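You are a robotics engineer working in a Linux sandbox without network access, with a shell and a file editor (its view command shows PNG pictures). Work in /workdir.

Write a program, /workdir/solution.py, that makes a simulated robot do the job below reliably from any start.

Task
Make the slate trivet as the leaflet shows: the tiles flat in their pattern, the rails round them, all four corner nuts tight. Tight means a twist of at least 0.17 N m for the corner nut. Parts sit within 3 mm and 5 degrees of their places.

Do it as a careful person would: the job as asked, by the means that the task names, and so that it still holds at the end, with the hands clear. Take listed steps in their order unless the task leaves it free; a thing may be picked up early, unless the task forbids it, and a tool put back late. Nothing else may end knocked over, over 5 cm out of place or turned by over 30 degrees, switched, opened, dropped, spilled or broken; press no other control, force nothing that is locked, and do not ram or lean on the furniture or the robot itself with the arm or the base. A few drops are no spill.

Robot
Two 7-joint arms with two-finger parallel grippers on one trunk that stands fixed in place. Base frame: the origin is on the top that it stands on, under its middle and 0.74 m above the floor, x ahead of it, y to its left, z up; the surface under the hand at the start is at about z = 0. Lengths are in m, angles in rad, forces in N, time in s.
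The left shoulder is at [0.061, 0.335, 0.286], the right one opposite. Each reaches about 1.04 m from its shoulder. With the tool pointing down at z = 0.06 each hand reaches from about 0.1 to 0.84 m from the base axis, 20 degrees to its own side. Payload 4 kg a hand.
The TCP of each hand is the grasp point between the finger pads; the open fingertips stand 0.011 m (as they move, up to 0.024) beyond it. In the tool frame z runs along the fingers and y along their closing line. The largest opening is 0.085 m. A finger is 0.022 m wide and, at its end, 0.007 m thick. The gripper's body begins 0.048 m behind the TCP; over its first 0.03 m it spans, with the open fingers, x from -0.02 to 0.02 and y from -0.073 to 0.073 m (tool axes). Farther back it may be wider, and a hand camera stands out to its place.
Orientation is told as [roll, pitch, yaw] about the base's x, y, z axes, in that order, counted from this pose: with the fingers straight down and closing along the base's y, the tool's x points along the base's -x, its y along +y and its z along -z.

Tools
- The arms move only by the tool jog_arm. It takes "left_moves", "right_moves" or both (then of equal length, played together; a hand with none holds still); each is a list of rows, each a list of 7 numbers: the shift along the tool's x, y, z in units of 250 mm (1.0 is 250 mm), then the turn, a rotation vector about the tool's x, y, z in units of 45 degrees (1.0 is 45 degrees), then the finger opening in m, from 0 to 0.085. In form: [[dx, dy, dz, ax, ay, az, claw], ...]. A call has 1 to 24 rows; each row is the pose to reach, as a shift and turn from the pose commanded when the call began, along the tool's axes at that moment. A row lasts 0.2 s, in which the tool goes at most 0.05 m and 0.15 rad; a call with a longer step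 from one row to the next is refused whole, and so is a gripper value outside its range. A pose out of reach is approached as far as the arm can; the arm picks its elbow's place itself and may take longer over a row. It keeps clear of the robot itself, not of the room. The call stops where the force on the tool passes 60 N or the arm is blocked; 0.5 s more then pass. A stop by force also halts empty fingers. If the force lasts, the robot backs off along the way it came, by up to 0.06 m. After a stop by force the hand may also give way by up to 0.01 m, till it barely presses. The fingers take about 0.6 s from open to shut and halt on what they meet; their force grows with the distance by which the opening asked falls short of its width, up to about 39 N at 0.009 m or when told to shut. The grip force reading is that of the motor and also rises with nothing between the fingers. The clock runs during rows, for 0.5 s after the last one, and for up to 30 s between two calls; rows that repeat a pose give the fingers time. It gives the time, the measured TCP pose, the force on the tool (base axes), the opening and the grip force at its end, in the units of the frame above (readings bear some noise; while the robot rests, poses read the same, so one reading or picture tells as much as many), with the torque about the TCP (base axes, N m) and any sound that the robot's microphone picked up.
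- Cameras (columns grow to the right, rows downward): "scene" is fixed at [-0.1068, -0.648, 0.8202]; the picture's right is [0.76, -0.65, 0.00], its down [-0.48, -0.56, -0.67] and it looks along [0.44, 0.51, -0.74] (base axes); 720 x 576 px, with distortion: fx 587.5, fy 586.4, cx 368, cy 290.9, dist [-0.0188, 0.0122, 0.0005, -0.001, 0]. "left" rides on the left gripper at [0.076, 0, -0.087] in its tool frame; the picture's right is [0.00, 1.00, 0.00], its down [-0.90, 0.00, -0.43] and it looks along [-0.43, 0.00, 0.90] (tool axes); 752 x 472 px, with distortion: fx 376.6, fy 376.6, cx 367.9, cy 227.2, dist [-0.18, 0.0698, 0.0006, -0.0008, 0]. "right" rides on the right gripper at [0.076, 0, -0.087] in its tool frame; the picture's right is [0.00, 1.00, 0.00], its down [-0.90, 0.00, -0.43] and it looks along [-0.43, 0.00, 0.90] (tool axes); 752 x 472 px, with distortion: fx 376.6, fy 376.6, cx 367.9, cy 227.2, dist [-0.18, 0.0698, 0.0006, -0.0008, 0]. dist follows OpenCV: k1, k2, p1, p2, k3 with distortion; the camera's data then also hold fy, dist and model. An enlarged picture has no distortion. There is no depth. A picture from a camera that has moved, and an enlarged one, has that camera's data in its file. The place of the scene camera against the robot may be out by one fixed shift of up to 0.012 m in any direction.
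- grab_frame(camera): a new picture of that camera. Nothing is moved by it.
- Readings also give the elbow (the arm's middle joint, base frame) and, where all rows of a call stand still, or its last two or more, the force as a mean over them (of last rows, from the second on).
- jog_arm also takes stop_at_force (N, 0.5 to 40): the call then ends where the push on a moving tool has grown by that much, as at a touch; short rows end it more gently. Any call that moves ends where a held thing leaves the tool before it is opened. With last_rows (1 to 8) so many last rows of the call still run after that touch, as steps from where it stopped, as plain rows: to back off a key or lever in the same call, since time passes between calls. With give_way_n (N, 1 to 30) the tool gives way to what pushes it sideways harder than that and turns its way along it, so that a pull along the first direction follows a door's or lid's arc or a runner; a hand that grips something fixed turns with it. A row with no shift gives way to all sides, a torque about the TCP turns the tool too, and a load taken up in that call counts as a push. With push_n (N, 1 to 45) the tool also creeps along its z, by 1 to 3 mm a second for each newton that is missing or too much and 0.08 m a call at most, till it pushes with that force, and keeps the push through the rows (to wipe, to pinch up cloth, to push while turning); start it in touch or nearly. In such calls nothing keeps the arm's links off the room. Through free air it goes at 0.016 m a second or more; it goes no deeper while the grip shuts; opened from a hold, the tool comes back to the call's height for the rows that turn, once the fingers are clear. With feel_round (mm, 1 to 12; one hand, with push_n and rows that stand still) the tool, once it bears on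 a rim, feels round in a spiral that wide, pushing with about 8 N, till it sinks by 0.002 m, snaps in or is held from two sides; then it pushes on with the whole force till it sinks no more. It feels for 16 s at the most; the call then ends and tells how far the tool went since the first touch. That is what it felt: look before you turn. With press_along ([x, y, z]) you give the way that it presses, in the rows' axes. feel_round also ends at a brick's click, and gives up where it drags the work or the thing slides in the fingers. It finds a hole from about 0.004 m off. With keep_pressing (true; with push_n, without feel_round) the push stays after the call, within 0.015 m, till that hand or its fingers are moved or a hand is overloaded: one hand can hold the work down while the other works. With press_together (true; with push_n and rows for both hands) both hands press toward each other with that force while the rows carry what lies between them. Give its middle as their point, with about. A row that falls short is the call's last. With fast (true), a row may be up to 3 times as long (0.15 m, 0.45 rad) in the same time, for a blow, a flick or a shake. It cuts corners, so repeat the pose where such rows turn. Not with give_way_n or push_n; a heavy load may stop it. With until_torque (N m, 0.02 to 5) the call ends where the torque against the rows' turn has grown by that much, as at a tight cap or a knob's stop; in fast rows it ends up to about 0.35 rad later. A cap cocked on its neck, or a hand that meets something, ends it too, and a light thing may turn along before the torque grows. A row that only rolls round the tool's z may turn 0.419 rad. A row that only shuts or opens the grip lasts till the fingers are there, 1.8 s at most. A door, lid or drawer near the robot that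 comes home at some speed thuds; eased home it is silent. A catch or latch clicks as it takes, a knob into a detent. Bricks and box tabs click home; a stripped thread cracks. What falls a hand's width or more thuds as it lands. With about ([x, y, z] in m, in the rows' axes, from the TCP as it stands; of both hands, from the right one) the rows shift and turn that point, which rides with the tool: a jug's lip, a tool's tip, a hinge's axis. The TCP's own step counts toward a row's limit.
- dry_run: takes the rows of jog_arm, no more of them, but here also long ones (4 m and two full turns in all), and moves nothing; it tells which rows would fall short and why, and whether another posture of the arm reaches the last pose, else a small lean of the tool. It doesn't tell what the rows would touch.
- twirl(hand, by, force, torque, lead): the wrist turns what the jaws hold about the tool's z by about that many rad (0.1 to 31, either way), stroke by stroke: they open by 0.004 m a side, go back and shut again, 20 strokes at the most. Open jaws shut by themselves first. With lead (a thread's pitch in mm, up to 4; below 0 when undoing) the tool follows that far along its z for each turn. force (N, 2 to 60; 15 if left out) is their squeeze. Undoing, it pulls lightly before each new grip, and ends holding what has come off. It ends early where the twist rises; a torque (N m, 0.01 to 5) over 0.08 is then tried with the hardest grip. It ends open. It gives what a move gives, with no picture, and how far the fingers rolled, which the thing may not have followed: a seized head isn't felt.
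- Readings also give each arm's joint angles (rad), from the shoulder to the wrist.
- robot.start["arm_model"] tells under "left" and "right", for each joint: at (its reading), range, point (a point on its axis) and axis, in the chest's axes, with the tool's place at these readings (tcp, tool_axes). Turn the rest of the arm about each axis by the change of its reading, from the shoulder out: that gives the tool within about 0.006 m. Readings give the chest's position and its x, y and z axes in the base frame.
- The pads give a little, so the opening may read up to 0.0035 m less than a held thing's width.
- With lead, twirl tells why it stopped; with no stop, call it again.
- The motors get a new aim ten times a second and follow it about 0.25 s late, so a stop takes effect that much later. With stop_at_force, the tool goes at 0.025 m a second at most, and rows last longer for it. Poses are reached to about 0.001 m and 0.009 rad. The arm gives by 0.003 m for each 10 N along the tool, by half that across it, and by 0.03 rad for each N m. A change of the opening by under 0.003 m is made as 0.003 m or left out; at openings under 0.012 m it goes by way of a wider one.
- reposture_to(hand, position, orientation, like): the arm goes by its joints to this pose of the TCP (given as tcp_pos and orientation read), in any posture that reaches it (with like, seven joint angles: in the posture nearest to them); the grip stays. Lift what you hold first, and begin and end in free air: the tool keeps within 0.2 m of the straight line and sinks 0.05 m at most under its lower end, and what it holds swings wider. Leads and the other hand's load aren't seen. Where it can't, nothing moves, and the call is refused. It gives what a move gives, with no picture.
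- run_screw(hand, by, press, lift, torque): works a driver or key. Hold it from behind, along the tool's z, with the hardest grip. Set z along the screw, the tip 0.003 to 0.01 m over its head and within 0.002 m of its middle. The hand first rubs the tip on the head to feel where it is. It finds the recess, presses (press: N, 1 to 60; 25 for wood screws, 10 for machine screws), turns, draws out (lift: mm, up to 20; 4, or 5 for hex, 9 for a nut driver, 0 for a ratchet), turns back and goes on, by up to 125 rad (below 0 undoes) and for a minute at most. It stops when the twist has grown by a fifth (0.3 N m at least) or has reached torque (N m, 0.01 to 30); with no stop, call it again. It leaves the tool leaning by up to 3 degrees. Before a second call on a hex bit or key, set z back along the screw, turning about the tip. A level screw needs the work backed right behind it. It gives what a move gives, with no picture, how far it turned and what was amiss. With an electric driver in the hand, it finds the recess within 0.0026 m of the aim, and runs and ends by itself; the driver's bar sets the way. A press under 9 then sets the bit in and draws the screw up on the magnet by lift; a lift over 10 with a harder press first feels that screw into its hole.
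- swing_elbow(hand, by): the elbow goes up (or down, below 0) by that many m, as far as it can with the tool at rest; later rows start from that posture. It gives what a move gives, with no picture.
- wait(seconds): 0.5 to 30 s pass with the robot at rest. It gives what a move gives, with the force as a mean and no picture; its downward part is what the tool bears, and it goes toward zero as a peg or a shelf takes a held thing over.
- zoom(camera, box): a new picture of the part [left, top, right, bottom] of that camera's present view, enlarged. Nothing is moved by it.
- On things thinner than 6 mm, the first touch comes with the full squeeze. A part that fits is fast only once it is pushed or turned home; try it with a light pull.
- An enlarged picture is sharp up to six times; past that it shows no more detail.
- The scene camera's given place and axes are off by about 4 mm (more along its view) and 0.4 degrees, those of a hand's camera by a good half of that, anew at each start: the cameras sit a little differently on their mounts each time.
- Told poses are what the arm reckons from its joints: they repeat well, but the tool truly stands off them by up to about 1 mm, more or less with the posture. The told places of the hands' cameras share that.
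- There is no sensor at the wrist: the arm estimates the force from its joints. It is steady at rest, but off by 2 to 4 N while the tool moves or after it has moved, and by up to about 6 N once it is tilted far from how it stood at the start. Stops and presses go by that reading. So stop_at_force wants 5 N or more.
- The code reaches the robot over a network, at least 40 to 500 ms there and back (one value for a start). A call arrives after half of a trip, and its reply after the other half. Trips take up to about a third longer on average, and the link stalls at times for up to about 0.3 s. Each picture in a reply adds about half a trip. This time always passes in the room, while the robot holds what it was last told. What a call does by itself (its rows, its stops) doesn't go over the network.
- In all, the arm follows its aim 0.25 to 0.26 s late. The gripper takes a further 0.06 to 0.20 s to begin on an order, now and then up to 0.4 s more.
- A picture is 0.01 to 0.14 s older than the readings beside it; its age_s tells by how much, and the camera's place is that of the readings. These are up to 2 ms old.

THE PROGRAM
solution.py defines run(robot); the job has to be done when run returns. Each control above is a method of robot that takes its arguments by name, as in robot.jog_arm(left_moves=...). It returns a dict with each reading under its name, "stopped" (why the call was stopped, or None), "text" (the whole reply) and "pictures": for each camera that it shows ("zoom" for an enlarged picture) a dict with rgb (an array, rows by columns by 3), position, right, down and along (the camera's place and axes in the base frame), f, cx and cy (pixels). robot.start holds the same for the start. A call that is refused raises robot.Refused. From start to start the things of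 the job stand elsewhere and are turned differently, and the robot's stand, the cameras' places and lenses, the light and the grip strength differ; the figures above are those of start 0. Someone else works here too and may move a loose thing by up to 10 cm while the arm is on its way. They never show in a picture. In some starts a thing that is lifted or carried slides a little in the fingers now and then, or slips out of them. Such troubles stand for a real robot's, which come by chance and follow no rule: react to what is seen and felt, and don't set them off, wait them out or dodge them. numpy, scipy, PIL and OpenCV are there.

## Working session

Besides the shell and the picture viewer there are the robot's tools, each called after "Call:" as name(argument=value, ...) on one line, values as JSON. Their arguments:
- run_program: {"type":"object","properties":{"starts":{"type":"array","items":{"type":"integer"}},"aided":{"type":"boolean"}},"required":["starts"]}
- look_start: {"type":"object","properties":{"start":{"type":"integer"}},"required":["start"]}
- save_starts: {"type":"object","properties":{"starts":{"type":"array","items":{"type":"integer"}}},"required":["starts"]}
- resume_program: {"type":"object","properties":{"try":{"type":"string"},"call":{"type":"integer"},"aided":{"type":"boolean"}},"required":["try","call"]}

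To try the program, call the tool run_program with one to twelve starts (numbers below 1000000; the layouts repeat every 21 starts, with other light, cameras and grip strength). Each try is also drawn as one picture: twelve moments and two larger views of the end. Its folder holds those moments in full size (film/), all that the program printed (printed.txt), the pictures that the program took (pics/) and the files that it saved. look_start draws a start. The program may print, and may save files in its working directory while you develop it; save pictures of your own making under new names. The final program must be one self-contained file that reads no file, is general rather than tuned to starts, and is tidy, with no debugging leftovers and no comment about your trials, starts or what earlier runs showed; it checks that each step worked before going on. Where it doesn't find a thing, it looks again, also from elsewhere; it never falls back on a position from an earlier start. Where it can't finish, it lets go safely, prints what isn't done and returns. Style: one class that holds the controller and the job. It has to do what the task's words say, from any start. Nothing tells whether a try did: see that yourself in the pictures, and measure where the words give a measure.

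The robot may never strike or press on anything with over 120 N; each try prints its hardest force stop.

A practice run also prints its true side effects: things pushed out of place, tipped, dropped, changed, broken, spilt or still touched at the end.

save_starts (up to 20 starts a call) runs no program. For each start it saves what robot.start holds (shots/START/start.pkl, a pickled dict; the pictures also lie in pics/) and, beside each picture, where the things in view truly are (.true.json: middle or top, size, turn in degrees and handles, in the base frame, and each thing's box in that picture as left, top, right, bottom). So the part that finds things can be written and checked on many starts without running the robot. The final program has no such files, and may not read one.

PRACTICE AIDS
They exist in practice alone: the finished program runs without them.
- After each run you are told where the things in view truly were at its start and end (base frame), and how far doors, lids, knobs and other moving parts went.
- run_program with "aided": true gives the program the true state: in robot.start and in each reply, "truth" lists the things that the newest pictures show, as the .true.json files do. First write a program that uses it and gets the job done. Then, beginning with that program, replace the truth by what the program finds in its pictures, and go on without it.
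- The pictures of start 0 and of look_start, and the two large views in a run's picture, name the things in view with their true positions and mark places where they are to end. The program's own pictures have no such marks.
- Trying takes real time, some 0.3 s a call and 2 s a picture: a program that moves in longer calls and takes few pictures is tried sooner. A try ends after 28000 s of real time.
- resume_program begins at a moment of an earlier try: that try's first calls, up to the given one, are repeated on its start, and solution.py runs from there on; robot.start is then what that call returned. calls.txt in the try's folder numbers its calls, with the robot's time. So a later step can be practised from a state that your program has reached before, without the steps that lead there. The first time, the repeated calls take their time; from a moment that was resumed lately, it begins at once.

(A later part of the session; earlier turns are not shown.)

```bash
cd /workdir && cat src/c_find.py src/d_arm.py
```

```text
# ---------------------------------------------------------------- finding things

# Lowest and highest tones of each thing against the bare table.
COLOURS = {name: np.array(ranges).T for name, ranges in {
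    "table": [(-0.5, 0.25), (-0.08, 0.1), (-0.05, 0.05)],
    "board": [(-0.65, -0.1), (0.36, 0.68), (0.12, 0.28)],
    "long rail": [(-1.6, -0.3), (0.25, 0.95), (0.22, 0.65)],
    "short rail": [(-1.6, -0.3), (0.25, 0.95), (0.22, 0.65)],
    "orange tile": [(-0.85, -0.25), (0.55, 1.1), (0.29, 0.52)],
    "green tile": [(-1.2, -0.15), (-0.2, 0.05), (-0.35, -0.11)],
    "beige tile": [(-0.6, 0.05), (0.14, 0.31), (0.02, 0.13)],
    "grey tile": [(-0.62, -0.2), (-0.18, -0.045), (-0.05, 0.03)],
    "black tile": [(-2.2, -0.72), (-0.15, 0.08), (-0.05, 0.07)],
    "nut": [(-1.7, 0.5), (0.3, 1.5), (-0.05, 0.38)],
}.items()}


def likeness(name, tones):
    low, high = COLOURS[name]
    return np.clip(np.minimum(tones - low, high - tones) / (0.2, 0.065, 0.05) + 1, 0, 1).min(-1)


def table_tint(view):
    """The tones of the bare table: the least warm of the bright colours in the picture."""
    tones = view.tones[::4, ::4][view.blocked[::4, ::4] == 0]
    tones = tones[tones[:, 0] > np.percentile(tones[:, 0], 95) - 0.4]
    return np.median(tones[np.abs(tones[:, 1] - np.percentile(tones[:, 1], 15)) < 0.08], 0)


def lighting(tones):
    """How bright the bare table would be where the table or the board shows these tones."""
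    return tones[..., 0] + 0.35 * np.clip(tones[..., 1] / 0.5, 0, 1)


def chart(view, z, middle, radius, cell):
    """A picture laid out on the level z as seen from straight above, in tones against the table."""
    steps = np.arange(-radius, radius, cell)
    points = np.dstack(np.meshgrid(middle[0] + steps, middle[1] + steps, [z]))
    pixels = project(view, points)
    seen = in_sight(view, pixels) & (unit(view.frame[:3, 3] - points)[..., 2] > 0.3)
    tones = sample(cv2.GaussianBlur(view.tones, (0, 0), 0.8), pixels) - view.tint.astype(np.float32)
    window = np.ones((2 * int(0.04 / cell) + 1,) * 2, np.uint8)
    light = cv2.dilate(np.where(seen, lighting(tones), -9).astype(np.float32), window)
    light = cv2.erode(np.where(seen, light, 9).astype(np.float32), window)
    bare = (seen & (np.abs(tones[..., 1]) < 0.1) & (tones[..., 0] > light - 0.1)).astype(np.float32)
    size = (int(0.12 / cell),) * 2
    tones[..., 1:] -= cv2.blur(tones[..., 1:] * bare[..., None], size) / (cv2.blur(bare, size)[..., None] + 0.05)
    tones[..., 0] -= np.maximum(light, -1.0)
    return Item(points=points, tones=tones, seen=seen, cell=cell)


def best_places(plan, evidence, model, period, band, least):
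    """Poses, best first, where the evidence fills a model's outline and is lacking round it."""
    size = np.linalg.norm(model.outline, axis=1).max()
    steps = np.arange(-int((size + band) / plan.cell) - 1, int((size + band) / plan.cell) + 2) * plan.cell
    grid, column = np.dstack(np.meshgrid(steps, steps, [0.0])), prism(model.outline, -1, 1)
    yaws = np.linspace(0, period, max(1, int(period * size / (0.7 * band))), endpoint=False)
    best, best_yaw = np.full(evidence.shape, -1.0, np.float32), np.zeros(evidence.shape)
    for yaw in yaws:
        distance = outside(placed(column, pose(yaw=yaw)), grid)
        inner, outer = distance < -0.15 * band, (distance > 0.3 * band) & (distance < 1.2 * band)
        kernel = (inner / inner.sum() - outer / outer.sum()).astype(np.float32)
        score = cv2.filter2D(evidence.astype(np.float32), -1, kernel, borderType=cv2.BORDER_CONSTANT)
        best_yaw[score > best] = yaw
        best = np.maximum(best, score)
    peaks = np.argwhere((best > least) & (best >= ndimage.maximum_filter(best, int(0.025 / plan.cell))))
    peaks = sorted(map(tuple, peaks), key=lambda peak: -best[peak])
    return [pose(*plan.points[peak][:2], 0, best_yaw[peak]) for peak in peaks[:8]]


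def colour_fit(view, name, frame):
    """How well a part's top has its colour, how far that runs on past a side, and how bare its surroundings are."""
    model = KINDS[name].shape
    outline, normals = model.outline, model.body.normals[:-2, :2]
    middles = (outline + np.roll(outline, -1, 0)) / 2

    def tones_at(points, z):
        pixels = project(view, carry(frame, np.c_[points, np.full(len(points), z)]))
        return sample(view.tones, pixels[None])[0] - view.tint, in_sight(view, pixels)

    ring, seen = tones_at(np.vstack([p + d * normals for p in (outline, middles) for d in (0.014, 0.024)]), 0)
    top, shown = tones_at(np.vstack([f * p for p in (outline, middles) for f in (0.45, 0.6, 0.75)]), model.top)
    if seen.sum() < 4 or shown.sum() < 4:
        return 0.0, 1.0, 0.0
    white = np.array([np.percentile(lighting(ring[seen]), 70), 0, 0])
    bare = np.maximum(likeness("table", ring[seen] - white), likeness("board", ring[seen] - white))
    beyond = [tones_at(middles + 0.008 * normals, z) for z in (0, model.top)]
    spill = np.min([likeness(name, tones - white) * visible for tones, visible in beyond], 0)
    return likeness(name, top[shown] - white).mean(), spill.max(), bare.mean() * (white[0] > -0.9)


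def hue_fit(view, name, frame):
    """How much of a part's top has its hue, however bright it is; from close by, colours may look paler."""
    model = KINDS[name].shape
    ring = np.vstack([model.outline, (model.outline + np.roll(model.outline, -1, 0)) / 2])
    points = np.vstack([np.c_[share * ring, np.full(len(ring), model.top)] for share in (0.45, 0.6, 0.75)])
    pixels = project(view, carry(frame, points))
    tones = sample(view.tones, pixels[None])[0][in_sight(view, pixels)] - view.tint
    tones[:, 0] = COLOURS[name][:, 0].mean()
    return max(likeness(name, tones * (1, gain, gain)).mean() for gain in (1, 1.4)) if len(tones) else 0.0


def find_parts(view, names, middle, radius, level=0.0, blockers=()):
    """The parts of these kinds that lie on a level within a square round the middle."""
    plan, found = chart(view, level + 0.008, middle, radius, 0.002), []
    for name in names:
        kind = KINDS[name]
        size = np.abs(kind.shape.outline).max()
        slack = (max(0.003, 0.08 * size), 0.003, 0.0005, 0, 0, min(0.08, 0.002 / size) if kind.period else 0)
        for guess in best_places(plan, likeness(name, plan.tones) * plan.seen, kind.shape, kind.period, 0.009, 0.42):
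            result = fit(view, kind.shape, raised(guess, level), slack, blockers)
            match, spill, bare = colour_fit(view, name, result.frame)
            merit = result.share * result.whole * match * min(1.0, bare / 0.8) * (1 - 0.5 * spill)
            if result.share > 0.65 and result.whole > 0.85 and merit > 0.5:
                found.append((merit + 3 * size, loose_part(name, levelled(result.frame, level))))
    kept = []
    for _, part in sorted(found, key=lambda pair: -pair[0]):
        if not any(overlap(part, other) for other in kept):
            kept.append(part)
    return kept


def stray_places(view, name, level, middle, radius, things):
    """Where on a level the colour of a part shows, though other things (name and solid) should show there."""
    sort, eye = KINDS[name], view.frame[:3, 3]
    plan = chart(view, level + 0.8 * sort.shape.top, middle, radius, 0.002)
    ground = eye + (plan.points - eye) * eye[2] / (eye[2] - plan.points[0, 0, 2])
    expected = likeness("table", plan.tones)
    for other, solid in things:
        covered = hides(solid, ground.reshape(-1, 3), eye).reshape(expected.shape)
        expected[covered] = likeness(other, plan.tones[covered])
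    evidence = likeness(name, plan.tones) * (1 - 0.6 * expected) * plan.seen
    return [raised(place, level) for place in best_places(plan, evidence, sort.shape, sort.period, 0.009, 0.25)[:4]]


def apart(part, other):
    return np.linalg.norm(part.frame[:2, 3] - other.frame[:2, 3])


def overlap(part, other):
    """Whether the middle of one of two parts lies within the other."""
    return any(outside(placed(prism(KINDS[a.name].shape.outline, -1, 1), levelled(a.frame)), b.frame[:3, 3]) < 0.003
               for a, b in ((part, other), (other, part)))


def fit_together(views, model, guess, slack, mounting):
    """Fit a thing that stands on the table to several pictures: its place and how many edges bear it out.

    The model's pose is the place times its mounting.
    """
    spread = np.array([0.01, 0.01, 0.05])
    fits = [(view, fit(view, model, guess @ mounting, slack)) for view in views]
    fits = [(view, result) for view, result in fits if result.share > 0.45]

    def moved(change):
        return guess @ pose(change[0], change[1], 0, change[2])

    def misfit(change):
        rows = [view.trust * misses(view, result, moved(change) @ mounting) for view, result in fits]
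        return np.concatenate(rows + [change / spread])

    change = least_squares(misfit, np.zeros(3), x_scale=spread, loss="soft_l1").x
    return moved(change), sum(view.trust * result.share ** 2 * result.seen for view, result in fits)


def find_board(views):
    """The pose of the bare board; None if it isn't seen."""
    plans = [chart(view, BOARD_HEIGHT, (0.35, 0), 0.6, 0.004) for view in views]
    weights = [plan.seen * view.trust for plan, view in zip(plans, views)]
    evidence = sum((2 * likeness("board", plan.tones) - 1) * weight for plan, weight in zip(plans, weights))
    found = [fit_together(views, BOARD, guess, (0.007, 0.007, 0, 0, 0, 0.04), pose(z=BOARD_HEIGHT))
             for guess in best_places(plans[0], evidence / (sum(weights) + 0.05), BOARD, np.pi, 0.014, 0.6)]
    place, support = max(found, key=lambda pair: pair[1], default=(None, 0))
    return raised(place, BOARD_HEIGHT) if support > 25 else None


def drawing_score(views, stances):
    """For each x, y and yaw of the leaflet, how many drawings on white paper are seen where they should be."""
    cell = [(0, 0), (0.02, 0.01), (-0.02, 0.01), (0.02, -0.01), (-0.02, -0.01),
            (0.058, -0.02), (-0.058, -0.02), (0.058, 0.005), (-0.058, 0.005)]
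    right, back, up = carry(PAGE_MOUNTING, [(x + dx, y + dy, 0) for x, y in PAGE_DRAWINGS for dx, dy in cell]).T
    x, y, yaw = stances.T[:, :, None]
    points = np.stack([x + right * np.cos(yaw) - back * np.sin(yaw), y + right * np.sin(yaw) + back * np.cos(yaw),
                       up + 0 * x], -1)
    total = 0
    for view in views:
        pixels = project(view, points).reshape(len(stances), -1, len(cell), 2)
        seen, tones = in_sight(view, pixels), sample(view.tones, pixels) - view.tint
        white = tones[..., 0] - 1.5 * np.abs(tones[..., 1])
        paper = np.where(seen[..., 5:], white[..., 5:], 1).min(2)
        ink = (np.clip((paper[..., None] - white[..., :5]) / 0.25 - 0.4, -0.5, 1) * seen[..., :5]).mean(2)
        total = total + (np.where(paper > -0.9, ink, -0.3) * seen[..., 5:].mean(2) ** 0.5).sum(1)
    return total


def find_leaflet(views, board):
    """The middle of the leaflet's foot (y toward its back) along a side of the board; None if it isn't seen."""
    dice = np.random.default_rng(0)
    along, back, turn = dice.uniform((-0.25, 0.09, -0.35), (0.25, 0.28, 0.35), (16000, 3)).T
    side = dice.choice([-1, 1], len(along))
    feet = carry(board, np.c_[along, back * side, 0 * along])
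    stances = np.c_[feet[:, :2], heading(board) + turn + np.pi * (side < 0)]
    for spread in np.outer((1, 1, 0.5, 0.25), (0.01, 0.01, 0.04)):
        stances = stances[np.argsort(-drawing_score(views, stances))[:100]]
        stances = np.vstack([stances, stances.repeat(20, 0) + dice.normal(size=(2000, 3)) * spread])
    scores = drawing_score(views, stances)
    if scores.max() < 4:
        return None
    x, y, yaw = stances[scores.argmax()]
    return fit_together(views, PAGE, pose(x, y, 0, yaw), (0.007, 0.003, 0.006, 0.008, 0.025, 0.012), PAGE_MOUNTING)[0]


def find_wall(views, leaflet):
    """The foot of the wall behind the leaflet (y into it), where the bright table ends; None if it isn't seen."""
    turns, depths = np.arange(-0.25, 0.25, 0.008), np.arange(0.16, 0.34, 0.004)
    grid = np.dstack(np.meshgrid(np.arange(-0.7, 0.7, 0.008), depths, [0.0]))
    scores = np.zeros((len(turns), len(depths) - 4))
    for view, (k, turn) in itertools.product(views, enumerate(turns)):
        pixels = project(view, carry(leaflet @ pose(yaw=turn), grid))
        tones, seen = sample(view.tones, pixels) - view.tint, in_sight(view, pixels)
        drop = tones[:-4, :, 0] - np.minimum(tones[3:-1, :, 0], tones[4:, :, 0])
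        table = (np.abs(tones[:-4, :, 1]) < 0.15) & (tones[:-4, :, 0] > -1.0)
        scores[k] += (np.clip(drop / 0.25 - 0.6, -0.6, 1) * table * seen[:-4] * seen[4:]).sum(1)
    k, row = np.unravel_index(scores.argmax(), scores.shape)
    return leaflet @ pose(yaw=turns[k]) @ pose(y=depths[row + 2]) if scores.max() > 15 else None
# ---------------------------------------------------------------- the arms
#
# A station tells a tool's pose as its arm sees it: bearing and distance of the wrist from the shoulder, height of
# the TCP, roll (0 with the camera on the far side), lean outward and lean sideways.

BEARING, REACH, HEIGHT, ROLL, OUTWARD, SIDEWAYS = range(6)
EASY_POSTURE = np.array([0, 0.55, 0, 1.6, 0, np.pi - 2.15, 0])
JOINT_MARGINS = np.array([[0.1, 1.4, 0.1, 0.25, 0.1, 0.1, 0.1], [0.1, 0.65, 0.1, 0.02, 0.1, 0.1, 0.1]])


def tool_pose(readings, hand):
    turn = Rotation.from_euler("xyz", readings[f"{hand}_orientation"]).as_matrix()
    return stacked(turn, np.array(readings[f"{hand}_tcp_pos"], float)) @ TOOL_DOWN


def told_pose(tool):
    """Position and orientation of a tool in the robot's terms."""
    return tool[:3, 3].tolist(), Rotation.from_matrix((tool @ TOOL_DOWN)[:3, :3]).as_euler("xyz").tolist()


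def make_arm(hand, start):
    """An arm's joints, its state, and its camera in tool axes."""
    model, chest = start["arm_model"][hand], np.array(start["chest position"], float)
    axes, points, tool = unit(np.array(model["axis"])), np.array(model["point"]), pose(*model["tcp"])
    tool[:3, :3] = Rotation.from_matrix(np.transpose(model["tool_axes"])).as_matrix()
    camera, aim = make_camera(start["pictures"][hand]), tool_pose(start, hand)
    camera.frame = inverse(aim) @ camera.frame
    block_fingers(camera, np.eye(4), WIDE_OPEN)
    arm = Item(hand=hand, chest=chest, axes=axes, points=points, zero=np.array(model["at"]), tool=tool,
               limits=np.transpose(model["range"]) + JOINT_MARGINS * [[1], [-1]], sign=np.sign(axes[0, 2]),
               shoulder=chest + (*points[0, :2], points[1, 2]), aim=aim, claw=WIDE_OPEN, load=None, mishaps=[],
               camera=camera, mount=np.eye(4), tint=None, pairs=[], offsets=None)
    compare_camera(arm, aim, aim @ camera.frame)
    return arm


def compare_camera(arm, tool, told):
    """Fit how the told poses of a hand's camera and tool differ: by an offset in camera axes and one in base axes."""
    arm.pairs.append(np.c_[told[:3, :3], np.diag([1, 1, 0]), shortfall(tool @ arm.camera.frame, told).reshape(2, 3).T])
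    rates, differences = np.hsplit(np.vstack(arm.pairs), [6])
    arm.offsets = np.linalg.solve(rates.T @ rates + 0.03 * np.eye(6), rates.T @ differences)


def camera_and_tool(arm, told):
    """Where a hand's camera and tool are by the camera's told pose, which is steadier than the readings."""
    shift, turn = arm.offsets[3:].T
    frame = stacked(Rotation.from_rotvec(-turn).as_matrix() @ told[:3, :3], told[:3, 3] - shift)
    return frame @ arm.mount, frame @ inverse(arm.camera.frame @ screw(arm.offsets[:3].T.ravel()))


def kinematics(arm, angles):
    """For stacks of joint angles: a point on each joint's axis, the axes, and the tool's pose."""
    turn, shift, points, axes = np.tile(np.eye(3), (*angles.shape[:-1], 1, 1)), arm.chest, [], []
    for axis, point, by in zip(arm.axes, arm.points, np.moveaxis(angles - arm.zero, -1, 0)[..., None, None]):
        points.append(turn @ point + shift)
        axes.append(turn @ axis)
        cross = np.array([[0, -axis[2], axis[1]], [axis[2], 0, -axis[0]], [-axis[1], axis[0], 0]])
        turn = turn @ (np.eye(3) + np.sin(by) * cross + (1 - np.cos(by)) * (cross @ cross))
        shift = points[-1] - turn @ point
    return np.stack(points, -2), np.stack(axes, -2), stacked(turn, shift) @ arm.tool


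def stacked(turns, shifts):
    frames = np.tile(np.eye(4), (*shifts.shape[:-1], 1, 1))
    frames[..., :3, :3], frames[..., :3, 3] = turns, shifts
    return frames


def shortfall(tools, goals):
    """The shifts and (small) turns that are missing from tools to goals."""
    turns = np.cross(tools[..., :3, :3], goals[..., :3, :3], axis=-2).sum(-1) / 2
    return np.concatenate([goals[..., :3, 3] - tools[..., :3, 3], turns], -1)


def follow(arm, angles, path):
    """The joint angles along a path of tool poses: the arm moves its joints as little as it can."""
    out = []
    for goals in path:
        for _ in range(2):
            points, axes, tools = kinematics(arm, angles)
            rates = np.concatenate([np.cross(axes, tools[..., None, :3, 3] - points), axes], -1)
            pull = np.linalg.solve(rates.swapaxes(-1, -2) @ rates + 1e-5 * np.eye(6), shortfall(tools, goals)[..., None])
            angles = angles + np.clip((rates @ pull)[..., 0], -0.5, 0.5)
        out.append(angles)
    return np.array(out)


def reaches(arm, angles, goals, spare=0.0):
    """Whether these joint angles reach the goals and keep this far within their limits."""
    missed = np.abs(shortfall(kinematics(arm, angles)[2], goals)).max(-1)
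    return (missed < 0.003) & ((angles > arm.limits[0] + spare) & (angles < arm.limits[1] - spare)).all(-1)


def about_vertical(angles):
    return Rotation.from_rotvec(np.outer(angles, UP))


def tools_at(arm, stations):
    bearing, reach, height, roll, outward, sideways = stations.reshape(-1, 6).T
    lean = Rotation.from_rotvec(np.c_[sideways, -outward, 0 * roll])
    turns = (about_vertical(bearing) * lean * about_vertical(np.pi + roll)).as_matrix() @ TOOL_DOWN[:3, :3]
    wrists = arm.shoulder[:2] + reach[:, None] * np.c_[np.cos(bearing), np.sin(bearing)]
    return stacked(turns, np.c_[wrists + HAND_LENGTH * turns[:, :2, 2], height]).reshape(*stations.shape[:-1], 4, 4)


def stations_of(arm, tools):
    flat = tools.reshape(-1, 4, 4)
    wrists = flat[:, :3, 3] - HAND_LENGTH * flat[:, :3, 2] - arm.shoulder
    bearing = np.arctan2(wrists[:, 1], wrists[:, 0])
    local = about_vertical(-bearing).as_matrix() @ flat[:, :3, :3]
    lean = unit(np.cross(DOWN, local[:, :, 2])) * np.arccos(np.clip(-local[:, 2:, 2], -1, 1))
    upright = Rotation.from_rotvec(-lean).as_matrix() @ local
    return np.c_[bearing, np.hypot(*wrists[:, :2].T), flat[:, 2, 3], np.arctan2(upright[:, 1, 0], upright[:, 0, 0]),
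                 -lean[:, 1], lean[:, 0]].reshape(*tools.shape[:-2], 6)


def postures(arm, stations):
    """The joint angles with which an arm, its elbow up at first, arrives at these stations."""
    angles = EASY_POSTURE + np.outer(stations[:, BEARING], np.eye(7)[0] * arm.sign)
    steps = np.linspace(stations_of(arm, kinematics(arm, angles)[2]), stations, 8)[[1, 2, 3, 4, 5, 6, 7, 7]]
    return follow(arm, angles, tools_at(arm, steps))[-1]


def leg(arm, start, end):
    """The stations, a row apart, on the straight way from one station to another."""
    probe = tools_at(arm, np.linspace(start, end, 25))
    steps = shortfall(probe[:-1], probe[1:])
    rows = 24 * max(np.linalg.norm(steps[:, :3], axis=1).max() / ROW_SHIFT,
                    np.linalg.norm(steps[:, 3:], axis=1).max() / ROW_TURN)
    return np.linspace(start, end, int(np.ceil(rows - 0.01)) + 1)[1:]


def way_length(starts, ends):
    """About how many seconds the tool takes between stations."""
    return np.abs((ends - starts) * (2.5, 5, 5, 1.5, 1.5, 1.5)).max(-1)


def beads(a, b, count, radius):
    """Balls (x, y, z, radius) strung from a to b; a and b may be stacks of points."""
    a, b = np.asarray(a, float)[..., None, :], np.asarray(b, float)[..., None, :]
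    centres = a + (b - a) * np.linspace(0, 1, count)[:, None]
    return np.concatenate([centres, np.full((*centres.shape[:-1], 1), radius)], -1)


def hand_balls(opening):
    """Balls that cover a gripper and its camera, in tool axes."""
    tip, side = tip_length(opening), opening / 2
    pairs = [(0.006, side + 0.004, tip - 0.005, 0.006), (-0.006, side + 0.004, tip - 0.005, 0.006),
             (0, side + 0.006, tip - 0.022, 0.012), (0, side + 0.016, tip - 0.052, 0.018),
             (0, 0.044 + 0.25 * side, -0.066, 0.020), (0, 0.02, -0.07, 0.026),
             (0.082, 0.014, -0.098, 0.02), (0.082, 0.036, -0.098, 0.018), (0.055, 0.028, -0.15, 0.024)]
    single = [(0, 0, -0.1, 0.044), (-0.036, 0, -0.1, 0.018)] + [(0, 0, -z, 0.048) for z in (0.14, 0.18, 0.22, 0.26)]
    return np.array(single + [(x, sign * y, z, radius) for x, y, z, radius in pairs for sign in (1, -1)])


def load_balls(name, grip):
    """Balls along the outline of a held part, in tool axes."""
    model = KINDS[name].shape
    ring = np.c_[model.outline, np.full(len(model.outline), model.top / 2)][::1 if KINDS[name].period else 6]
    points = np.vstack([np.linspace(a, b, 1 + int(np.linalg.norm(b - a) / 0.03), endpoint=False)
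                        for a, b in zip(ring, np.roll(ring, -1, 0))])
    return np.c_[carry(inverse(grip), points), np.full(len(points), model.top / 2)]


def arm_balls(arm, angles, local):
    """Balls that cover an arm at stacks of joint angles, together with balls given in tool axes."""
    points, _, tools = kinematics(arm, angles)
    centres = local[:, :3] @ tools[..., :3, :3].swapaxes(-1, -2) + tools[..., None, :3, 3]
    hand = np.concatenate([centres, np.broadcast_to(local[:, 3:], (*centres.shape[:-1], 1))], -1)
    shoulder, elbow, wrist = np.moveaxis(points[..., [1, 3, 5], :], -2, 0)
    return np.concatenate([beads(shoulder, elbow, 8, 0.058)[..., 3:, :], beads(elbow, wrist, 7, 0.054)[..., 1:, :], hand], -2)


def stand_balls(shoulders):
    """Balls that cover the columns of the arms and the mast between them."""
    columns = [beads(shoulder * (1, 1, 0), shoulder, 8, 0.054) for shoulder in shoulders]
    bracket = [beads((0.057, 0.012 * side, 0.09), (-0.11, 0.02 * side, 0.09), 10, 0.018) for side in (1, -1)]
    mast = [beads((0, 0, 0.005), (0, 0, 0.045), 3, 0.051), beads((0.015, 0, 0.12), (-0.17, 0, 0.85), 22, 0.03)]
    return np.vstack(columns + bracket + mast)


def furniture(leaflet, wall, shoulders):
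    """The leaflet, the wall, and the room for a shelf along the wall wherever no arm stands close to it."""
    close = [x for x, y, _ in carry(inverse(wall), shoulders) if y > -0.25]
    spans = [(-3, min(close) - 0.55), (max(close) + 0.55, 3)] if close else [(-3, 3)]
    shelves = [prism(rectangle(*span, -SHELF_DEPTH, 0), SHELF_HEIGHT, 3) for span in spans]
    return [placed(LEAFLET, leaflet)] + [placed(solid, wall) for solid in [WALL, *shelves]]


def ball_gaps(balls, others):
    """How far each ball of a stack is from the nearest of the other balls."""
    nearest = (cdist(balls[..., :3].reshape(-1, 3), others[:, :3]) - others[:, 3]).min(1)
    return nearest.reshape(balls.shape[:-1]) - balls[..., 3]


def lowest(balls):
    return (balls[..., 2] - balls[..., 3]).min(-1)
```

```bash
cd /workdir && sed -n 1,400p src/e_job.py
```

```text
# ---------------------------------------------------------------- the controller and the job

LOOK_HEIGHT, SURVEY_HEIGHT, PRESS_DEPTH = 0.07, 0.28, 0.0016
SNUG_TORQUE, FIRM_TORQUE = 0.19, 0.27
TABLE = prism(rectangle(-3, 3, -3, 3), -1, 0)
CELLS = np.dstack(np.meshgrid(np.arange(-0.06, 1.2, 0.03), np.arange(-0.9, 0.9, 0.03), [0.0])).reshape(-1, 3)


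class TrivetMaker:
    """Finds the kit on the table and puts it together in the leaflet's order.

    Whatever goes wrong on the way raises RuntimeError; the job then takes stock and goes on from what it sees.
    """

    def __init__(self, robot):
        self.robot, self.readings = robot, dict(robot.start)
        self.arms = [make_arm(hand, robot.start) for hand in HANDS]
        self.shoulders = np.array([arm.shoulder for arm in self.arms])
        self.stand = stand_balls(self.shoulders)
        self.steps = leaflet_steps()
        self.seats = [seat for step in self.steps for seat in step]
        self.board = self.leaflet = self.wall = self.odds = self.active = self.lost = None
        self.board_in_doubt = self.inspected = False
        self.furniture, self.loose, self.table_points = [], [], list(self.shoulders[:, :2])
        self.dice = np.random.default_rng(0)

    def say(self, text):
        print(f"{self.readings['clock']:7.1f} s  {text}")

    # ------------------------------------------------------------ controls

    def call(self, control, **arguments):
        reply = getattr(self.robot, control)(**arguments)
        self.readings.update(reply)
        return reply

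    def read(self, arm, name):
        return np.array(self.readings[f"{arm.hand}_{name}"], float)

    def tool(self, arm):
        return tool_pose(self.readings, arm.hand)

    def station(self, arm):
        station, wrist = stations_of(arm, self.tool(arm)), arm.sign * self.read(arm, "joint angles")[6]
        station[ROLL] = wrist + wrap(station[ROLL] - wrist)
        return station

    def other(self, arm):
        return self.arms[arm is self.arms[0]]

    def reckon(self, arm):
        """Keep track of the pose last commanded, from which rows count; the tool stands within a small step of it."""
        error = unscrew(inverse(arm.aim) @ self.tool(arm))
        arm.aim = arm.aim @ screw(error * np.where(np.abs(error) > np.repeat([0.001, 0.009], 3), 1, 0.25))

    def jog(self, arm, rows, **options):
        """Play rows of shifts, turns and openings; tells whether the hand stopped at a touch."""
        moves = np.round(np.array(rows) / [*ROW_UNITS, 1], 6).tolist()
        stopped = self.call("jog_arm", **{f"{arm.hand}_moves": moves}, **options)["stopped"]
        arm.aim = arm.aim @ screw(rows[-1][:6])
        self.reckon(arm)
        self.feel_load(arm)
        if stopped and not options:
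            arm.mishaps.append(self.station(arm))
            raise RuntimeError(f"the {arm.hand} hand was stopped: {stopped}")
        return bool(stopped)

    def feel_load(self, arm):
        if arm.load and self.read(arm, "opening") < KINDS[arm.load.name].width - 0.006:
            self.lost = Item(name=arm.load.name, frame=self.tool(arm) @ inverse(arm.load.grip))
            arm.load = None
            raise RuntimeError(f"the {self.lost.name} slipped out of the {arm.hand} hand")

    def play(self, arm, path, **options):
        """Go through tool poses; tells whether the hand stopped at a touch."""
        for first in range(0, len(path), MOST_ROWS):
            back, poses = inverse(arm.aim), path[first:first + MOST_ROWS]
            if self.jog(arm, [[*unscrew(back @ frame), arm.claw] for frame in poses], **options):
                return True
            if np.abs(shortfall(self.tool(arm), poses[-1]) / np.repeat([0.012, 0.04], 3)).max() > 1:
                arm.mishaps.append(stations_of(arm, poses[-1]))
                raise RuntimeError(f"the {arm.hand} hand fell short of its aim")
        return False

    def line(self, start, goal, step=ROW_SHIFT):
        change = unscrew(inverse(start) @ goal)
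        count = 1 + int(max(np.linalg.norm(change[:3]) / step, np.linalg.norm(change[3:]) / ROW_TURN))
        return [start @ screw(change * k / count) for k in range(1, count + 1)]

    def move(self, arm, goal):
        self.play(arm, self.line(arm.aim, goal))

    def lift(self, arm, by):
        self.move(arm, raised(arm.aim, by))

    def lower(self, arm, height, force=8, line=UP):
        """Go down a line slowly till the TCP is at this height; tells whether something was touched on the way."""
        goal = pose(*line * (height - arm.aim[2, 3]) / line[2]) @ arm.aim
        return self.play(arm, self.line(arm.aim, goal, 0.005), stop_at_force=force)

    def settle(self, arm, goal, within, points):
        """Go to a pose near by, so exactly that these points in tool axes are over their places.

        The arm moves in small steps, so it comes at the pose anew till that is so.
        """
        def miss():
            return np.hypot(*(carry(self.tool(arm), points) - carry(goal, points))[:, :2].T).max()

        self.move(arm, goal)
        for allowed in within + np.linspace(0, 0.0003, 7):
            if allowed - 0.0007 < miss() < allowed + 0.0005:
                self.snap(arm)
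            if miss() < allowed:
                break
            side = self.dice.uniform(0, TURN)
            self.play(arm, [pose(0.003 * np.cos(side), 0.003 * np.sin(side), 0.002) @ goal @ pose(yaw=0.03), goal])

    def set_claw(self, arm, opening):
        arm.claw = min(WIDE_OPEN, float(opening))
        self.jog(arm, [[0, 0, 0, 0, 0, 0, arm.claw]])

    # ------------------------------------------------------------ getting about

    def cover(self, arm):
        """Balls that cover the hand and what it holds, in tool axes."""
        hand = hand_balls(min(WIDE_OPEN, max(arm.claw, self.read(arm, "opening"))))
        return np.vstack([hand, load_balls(arm.load.name, arm.load.grip)]) if arm.load else hand

    def balls(self, arm):
        return arm_balls(arm, self.read(arm, "joint angles"), self.cover(arm))

    def clearance(self, balls, others=None):
        """How far each set of balls stays from the furniture, the stand and other balls."""
        room = [outside(solid, balls[..., :3]) - balls[..., 3] for solid in self.furniture]
        room += [ball_gaps(balls, self.stand) - 0.008]
        room += [] if others is None else [ball_gaps(balls, others) - 0.02]
        return np.min(room, 0).min(-1)

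    def effort(self, arm, tools, opening):
        """How awkward each of a stack of tool poses is for an arm; infinite where it can't take the pose."""
        flat = tools.reshape(-1, 4, 4)
        stations, costs = stations_of(arm, flat), np.full(len(flat), np.inf)
        near = (np.abs(stations[:, REACH] - 0.45) < 0.28) & (np.abs(stations[:, ROLL]) < 3.0)
        if near.any():
            stations = stations[near]
            angles = postures(arm, stations)
            balls = arm_balls(arm, angles, hand_balls(min(opening, WIDE_OPEN)))
            room, bulk = self.clearance(balls), balls[:, balls[0, :, 3] > 0.015]
            studs = np.c_[carry(self.board, [stud.corners[8:].mean(0) for stud in STUDS]), np.zeros(4)]
            good = reaches(arm, angles, flat[near], 0.025) & (room > 0.005)
            good &= (lowest(bulk) > 0.018) & (ball_gaps(bulk, studs).min(-1) > 0.003)
            rise = (TRAVEL_HEIGHT - lowest(balls)).clip(0)[:, None, None] * (0, 0, 1, 0)
            good &= ball_gaps(np.hstack([balls + rise / 2, balls + rise]), self.stand).min(-1) > 0.007
            excess = np.c_[0.04 - room, np.hypot(*stations[:, OUTWARD:].T), np.abs(stations[:, ROLL]) - 2.2,
                           np.abs(angles[:, 0]) - 1.8, 0.8 - angles[:, 3], angles[:, 3] - 2.3, 0.2 - angles[:, 5]]
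            cost = excess.clip(0) @ (200, 10, 4, 12, 6, 12, 4)
            for mishap in arm.mishaps:
                cost += 8 * (way_length(mishap, stations) < 0.4)
            costs[near] = np.where(good, cost, np.inf)
        return costs.reshape(tools.shape[:-2])

    def approach_cost(self, arm, tools):
        return way_length(self.station(arm), stations_of(arm, tools)) + 5 * (arm is not self.active)

    def route(self, arm, end, others=None):
        """Tool poses that lead to a station clear of everything, and the balls that they sweep; None if there are none."""
        local, start, angles = self.cover(arm), self.station(arm), self.read(arm, "joint angles")
        lifted = np.array([start, end])
        for station, tool in zip(lifted, tools_at(arm, lifted)):
            station[HEIGHT] += max(0, TRAVEL_HEIGHT - (carry(tool, local[:, :3])[:, 2] - local[:, 3]).min())
        for attempt in range(120):
            mix = np.sort(self.dice.uniform(-0.3, 1.3, (2, 6)), 0).clip(0, 1) if attempt > 3 else np.outer((0.2, 0.8), np.ones(6))
            vias = lifted[0] + mix * (lifted[1] - lifted[0])
            vias[:, HEIGHT] += (0, 0.04, 0.1, 0.2)[attempt % 4]
            vias += self.dice.normal(size=(2, 6)) * (0.3, 0.1, 0, 0.6, 0.15, 0.15) * min(1, max(0, attempt - 3) / 30)
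            corners = [start, lifted[0], *(vias if attempt else []), lifted[1], end]
            legs = [leg(arm, a, b) for a, b in zip(corners, corners[1:])]
            path = tools_at(arm, np.vstack([start, *legs]))
            joints = follow(arm, angles, path)
            balls = arm_balls(arm, joints, local)
            room, up, down = self.clearance(balls, others), len(legs[0]), len(path) - len(legs[-1])
            if (reaches(arm, joints, path, -0.01)[1:].all() and lowest(balls[up:down]).min() > TRAVEL_HEIGHT - 0.006
                    and room[down - 1:].min() > -0.004 and room[up:down].min() > min(0.025, room[up], room[down - 1]) - 0.003):
                return Item(path=path[1:], balls=balls)
        return None

    def travel(self, arm, goal, opening=None):
        """Take a hand to a tool pose anywhere, with the other arm out of its way."""
        self.active, arm.claw = arm, arm.claw if opening is None else min(WIDE_OPEN, opening)
        if not arm.load:
            self.straighten(arm)
        route = self.route(arm, stations_of(arm, goal))
        if route is None or not self.make_way(self.other(arm), route.balls.reshape(-1, 4)):
            arm.mishaps.append(stations_of(arm, goal))
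            raise RuntimeError(f"the {arm.hand} hand has no clear way")
        self.play(arm, route.path)

    def make_way(self, arm, swept):
        """Park an idle arm clear of the balls that the other will sweep; tells whether it is clear."""
        if ball_gaps(self.balls(arm), swept).min() > 0.05:
            return True
        self.straighten(arm)
        here, gap = self.station(arm), ball_gaps(self.balls(arm), swept).min()
        parks = self.dice.uniform((-1.6, 0.27, 0.15, -2.2, 0, 0), (1.6, 0.5, 0.42, 2.2, 0, 0), (300, 6))
        parks[::2, ROLL] = np.clip(here[ROLL], -2, 2)
        balls = arm_balls(arm, postures(arm, parks), self.cover(arm))
        room, over_board = (np.array([ball_gaps(park, others).min() for park in balls])
                            for others in (swept, np.c_[self.board[None, :3, 3], 0.2]))
        cost = self.effort(arm, tools_at(arm, parks), WIDE_OPEN) + way_length(here, parks)
        cost += 60 * (0.2 - room).clip(0) + 20 * (0.2 - over_board).clip(0) + np.where(room > max(0.025, gap), 0, np.inf)
        for index in np.argsort(cost)[:min(5, np.isfinite(cost).sum())]:
            route = self.route(arm, parks[index], self.balls(self.other(arm)))
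            if route:
                self.play(arm, route.path)
                return True
        return gap > 0.025

    def straighten(self, arm, allowed=0.55):
        """Bring an arm back to its elbow-up posture if it has strayed from that."""
        if np.abs(postures(arm, self.station(arm)[None])[0] - self.read(arm, "joint angles")).max() < allowed:
            return
        if self.station(arm)[HEIGHT] < 0.13:
            self.lift(arm, 0.14 - self.station(arm)[HEIGHT])
        here, angles = self.station(arm), self.read(arm, "joint angles")
        ends = here + self.dice.normal(size=(150, 6)) * (0.3, 0.08, 0.05, 0.3, 0, 0)
        ends = ends.clip((-1.5, 0.3, 0.16, -2.6, 0, 0), (1.5, 0.62, 0.38, 2.6, 0, 0))
        goals = postures(arm, ends)
        balls = arm_balls(arm, np.linspace(angles, goals, 20), self.cover(arm))
        room = self.clearance(balls, self.balls(self.other(arm)))
        good = (room.min(0) > np.minimum(0.02, room[0] - 0.003)) & (lowest(balls).min(0) > TRAVEL_HEIGHT)
        cost = np.abs(goals - angles).max(1) + 30 * (0.06 - room.min(0)).clip(0) + np.where(good, 0, np.inf)
        cost += self.effort(arm, tools_at(arm, ends), WIDE_OPEN) / 5
        if np.isfinite(cost.min()):
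            position, orientation = told_pose(tools_at(arm, ends[cost.argmin()]))
            self.call("reposture_to", hand=arm.hand, position=position, orientation=orientation,
                      like=goals[cost.argmin()].tolist())
            self.reckon(arm)

    # ------------------------------------------------------------ looking

    def view_of(self, picture, arm=None):
        """A picture of an arm's camera, or of the scene camera, with what the robot itself hides marked."""
        view = make_view(picture)
        view.told, view.trust = view.frame, 1.0 if arm else 0.15
        block_balls(view, np.vstack([self.balls(other) for other in self.arms if other is not arm]))
        if arm:
            view.frame = camera_and_tool(arm, view.told)[0]
            block_fingers(view, self.tool(arm), min(WIDE_OPEN, self.read(arm, "opening")))
        view.tint = table_tint(view)
        if arm:
            arm.tint = view.tint if arm.tint is None else arm.tint
            view.tint[1:] = arm.tint[1:]
        return view

    def snap(self, arm):
        """Take a picture with a hand's camera, and sharpen the readings of that hand's pose by the camera's."""
        picture = self.call("grab_frame", camera=arm.hand)["pictures"][arm.hand]
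        told = make_camera(picture).frame
        compare_camera(arm, self.tool(arm), told)
        self.readings.update(zip((f"{arm.hand}_tcp_pos", f"{arm.hand}_orientation"), told_pose(camera_and_tool(arm, told)[1])))
        return picture

    def look(self, arm):
        return self.view_of(self.snap(arm), arm)

    def laid_parts(self):
        return [seat for seat in self.seats if seat.laid is not None]

    def assembly(self):
        """The board with all that has been laid on it, as one model."""
        model = joined([(BOARD, np.eye(4))] + [(KINDS[seat.name].shape, seat.laid) for seat in self.laid_parts()])
        model.solids += STUDS
        return model

    def things(self, but=None):
        """The name and solid of everything on the table but one loose part."""
        return ([("board", placed(BOARD.body, self.board))]
                + [(seat.name, body(seat.name, self.board @ seat.laid)) for seat in self.laid_parts()]
                + [(part.name, body(part.name, part.frame)) for part in self.loose if part is not but])

    def clutter(self, but=None):
        return [solid for _, solid in self.things(but)] + [placed(stud, self.board) for stud in STUDS]

    def free_seats(self, name):
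        return [seat for seat in self.seats if seat.name == name and seat.laid is None]

    def on_board(self, part):
        return outside(prism(BOARD.outline, -1, 1), carry(inverse(self.board), part.frame[:3, 3])) < 0

    def wanted(self, name):
        """How many parts of a kind must be lying about."""
        return len(self.free_seats(name)) - sum(arm.load.name == name for arm in self.arms if arm.load)

    def known(self, name):
        return [part for part in self.loose if part.name == name]

    def forget(self, *parts):
        self.loose = [other for other in self.loose if not any(other is part for part in parts)]

    def locate_board(self, view, blockers=(), guesses=None):
        """Measure the board anew; what lies on it goes along."""
        model, snug, results = self.assembly(), (0.0015, 0.0015, 0.001, 0.003, 0.003, 0.008), []
        blockers = [*blockers, placed(LEAFLET, self.leaflet)]
        for guess in guesses or [levelled(self.board, BOARD_HEIGHT)]:
            results.append(fit(view, model, guess, snug, blockers))
            if results[-1].share < 0.6:
                rough = fit(view, model, guess, (0.008, 0.008, 0, 0, 0, 0.05), blockers)
                results.append(fit(view, model, rough.frame, snug, blockers))
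        best = max(results, key=lambda result: result.share * (result.seen > 30))
        self.board_in_doubt = best.share < 0.55 or best.seen <= 30
        if self.board_in_doubt:
            raise RuntimeError("the board isn't where it was")
        for part in filter(self.on_board, self.loose):
            part.frame = best.frame @ inverse(self.board) @ part.frame
        self.board = best.frame

    def match(self, view, part, guess, reach):
        """Fit a part near a guess; the merit is 0 if it isn't there."""
        sort, loose = KINDS[part.name], float(askew(guess))
        lever = np.abs(sort.shape.outline).max() if sort.period else np.inf
        slack = (reach * (2 if part.name.endswith("rail") else 1), reach, 0.0015 * loose, 0.05 * loose,
                 0.002 / lever * loose, 0.6 * reach / lever)
        result = fit(view, sort.shape, guess, slack, self.clutter(part))
        hue = hue_fit(view, part.name, result.frame)
        least = 0.93 if hue < 0.4 else 0.5 if sort.shape.plain and hue > 0.8 else 0.65
        result.merit = result.support * (0.4 + 0.6 * hue) * (1 - 15 * reach) * (result.whole > 0.3 and result.share > least)
        return result

    def rests(self, part, frame):
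        """The ways in which a part may have come to rest at about this place."""
        solids = [solid for _, solid in self.things(part)]
        narrow, wide = (resting(part.name, frame, solids, margin) for margin in (-0.003, 0.002))
        return [narrow] if np.allclose(narrow, wide, atol=0.002) else [narrow, wide]

    def spot(self, view, part, guesses=()):
        """Measure a part where it is thought to lie; tells whether it is there."""
        guesses = [rest for guess in (part.frame, *guesses) for rest in [guess] + (self.rests(part, guess) if askew(guess) else [])]
        best = max((self.match(view, part, guess, reach) for guess in guesses for reach in (0.0015, 0.005)),
                   key=lambda result: result.merit)
        if best.merit:
            part.frame, part.distance = best.frame, np.linalg.norm(best.frame[:3, 3] - view.frame[:3, 3])
        return best.merit > 0

    def find_stray(self, view, name, middle, radius):
        """Look for a part that has come to lie on the board or on other parts, flat or askew."""
        part, things = loose_part(name, None), self.things()
        guesses = [self.board @ raised(seat.frame, rise) for seat in self.free_seats(name) for rise in (0, KINDS[name].release)]
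        for level in (0.004, BOARD_HEIGHT + 0.002, BOARD_HEIGHT + 0.014):
            for place in stray_places(view, name, level, middle, radius, things):
                for rest in self.rests(part, place):
                    if abs(rest[2, 3] - level) < 0.012:
                        rough = self.match(view, part, rest, 0.006).frame
                        guesses += self.rests(part, rough)
        results = [self.match(view, part, guess, 0.002) for guess in guesses]
        for result in sorted(results, key=lambda result: -result.merit * result.whole):
            part.frame = result.frame
            if result.merit * result.whole > 0.3 and not any(apart(part, other) < 0.015 for other in self.known(name)):
                return self.loose.append(part)
        return None

    def notice(self, view, middle, radius):
        """Note the parts that a picture shows lying on the table round a point."""
        view = Item(**{**vars(view), "blocked": view.blocked.copy()})
        block_balls(view, self.stand)
        block_out(view, placed(LEAFLET, self.leaflet).corners, 2)
        block_out(view, carry(self.board, prism(BOARD.outline, -0.012, 0).corners))
        found = find_parts(view, [name for name in KINDS if self.wanted(name)], middle, radius)
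        found = [part for part in found if outside(placed(WALL, self.wall), part.frame[:3, 3]) > 0 and not self.on_board(part)]
        for part in found:
            part.distance = np.linalg.norm(part.frame[:3, 3] - view.frame[:3, 3])
            same = next((old for old in self.known(part.name) if apart(old, part) < 0.015), None)
            if same is None:
                self.forget(*[old for old in self.loose if overlap(old, part)])
                unseen = [old for old in self.known(part.name) if all(apart(old, new) > 0.015 for new in found)]
                if unseen and len(self.known(part.name)) >= self.wanted(part.name):
                    self.forget(min(unseen, key=lambda old: apart(old, part)))
                self.loose.append(part)
            elif part.distance < same.distance or apart(same, part) > 0.003:
                same.frame, same.distance = nearest_turn(part.name, part.frame, same.frame), part.distance
                self.table_points.append(part.frame[:2, 3])

    def lookouts(self, height):
        """Poses from which a hand can survey the table, each with the cells that it would see."""
        stances = [(reach, roll, 0) for reach in (0.3, 0.43, 0.56, 0.68) for roll in (-2.3, -1.2, 0, 1.2, 2.3)] + [(0.66, 0, 0.5)]
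        stations = np.array([(bearing, reach, height, roll, lean, 0) for bearing in np.arange(-1.6, 1.7, 0.32)
                             for reach, roll, lean in stances])
        out = []
        for arm in self.arms:
            tools = tools_at(arm, stations)
            for tool, cost in zip(tools, self.effort(arm, tools, WIDE_OPEN)):
                if np.isfinite(cost) and np.linalg.norm(tool[:2, 3] - self.board[:2, 3]) < 0.6:
                    seen = self.shows(Item(**{**vars(arm.camera), "frame": tool @ arm.camera.frame}))
                    out.append(Item(arm=arm, tool=tool, cost=cost, seen=seen))
        return out

    def shows(self, view):
        eye = view.frame[:3, 3]
        return (in_sight(view, project(view, CELLS), 25) & (unit(eye - CELLS)[:, 2] > 0.6)
                & ~hides(placed(LEAFLET, self.leaflet), CELLS, eye))
```

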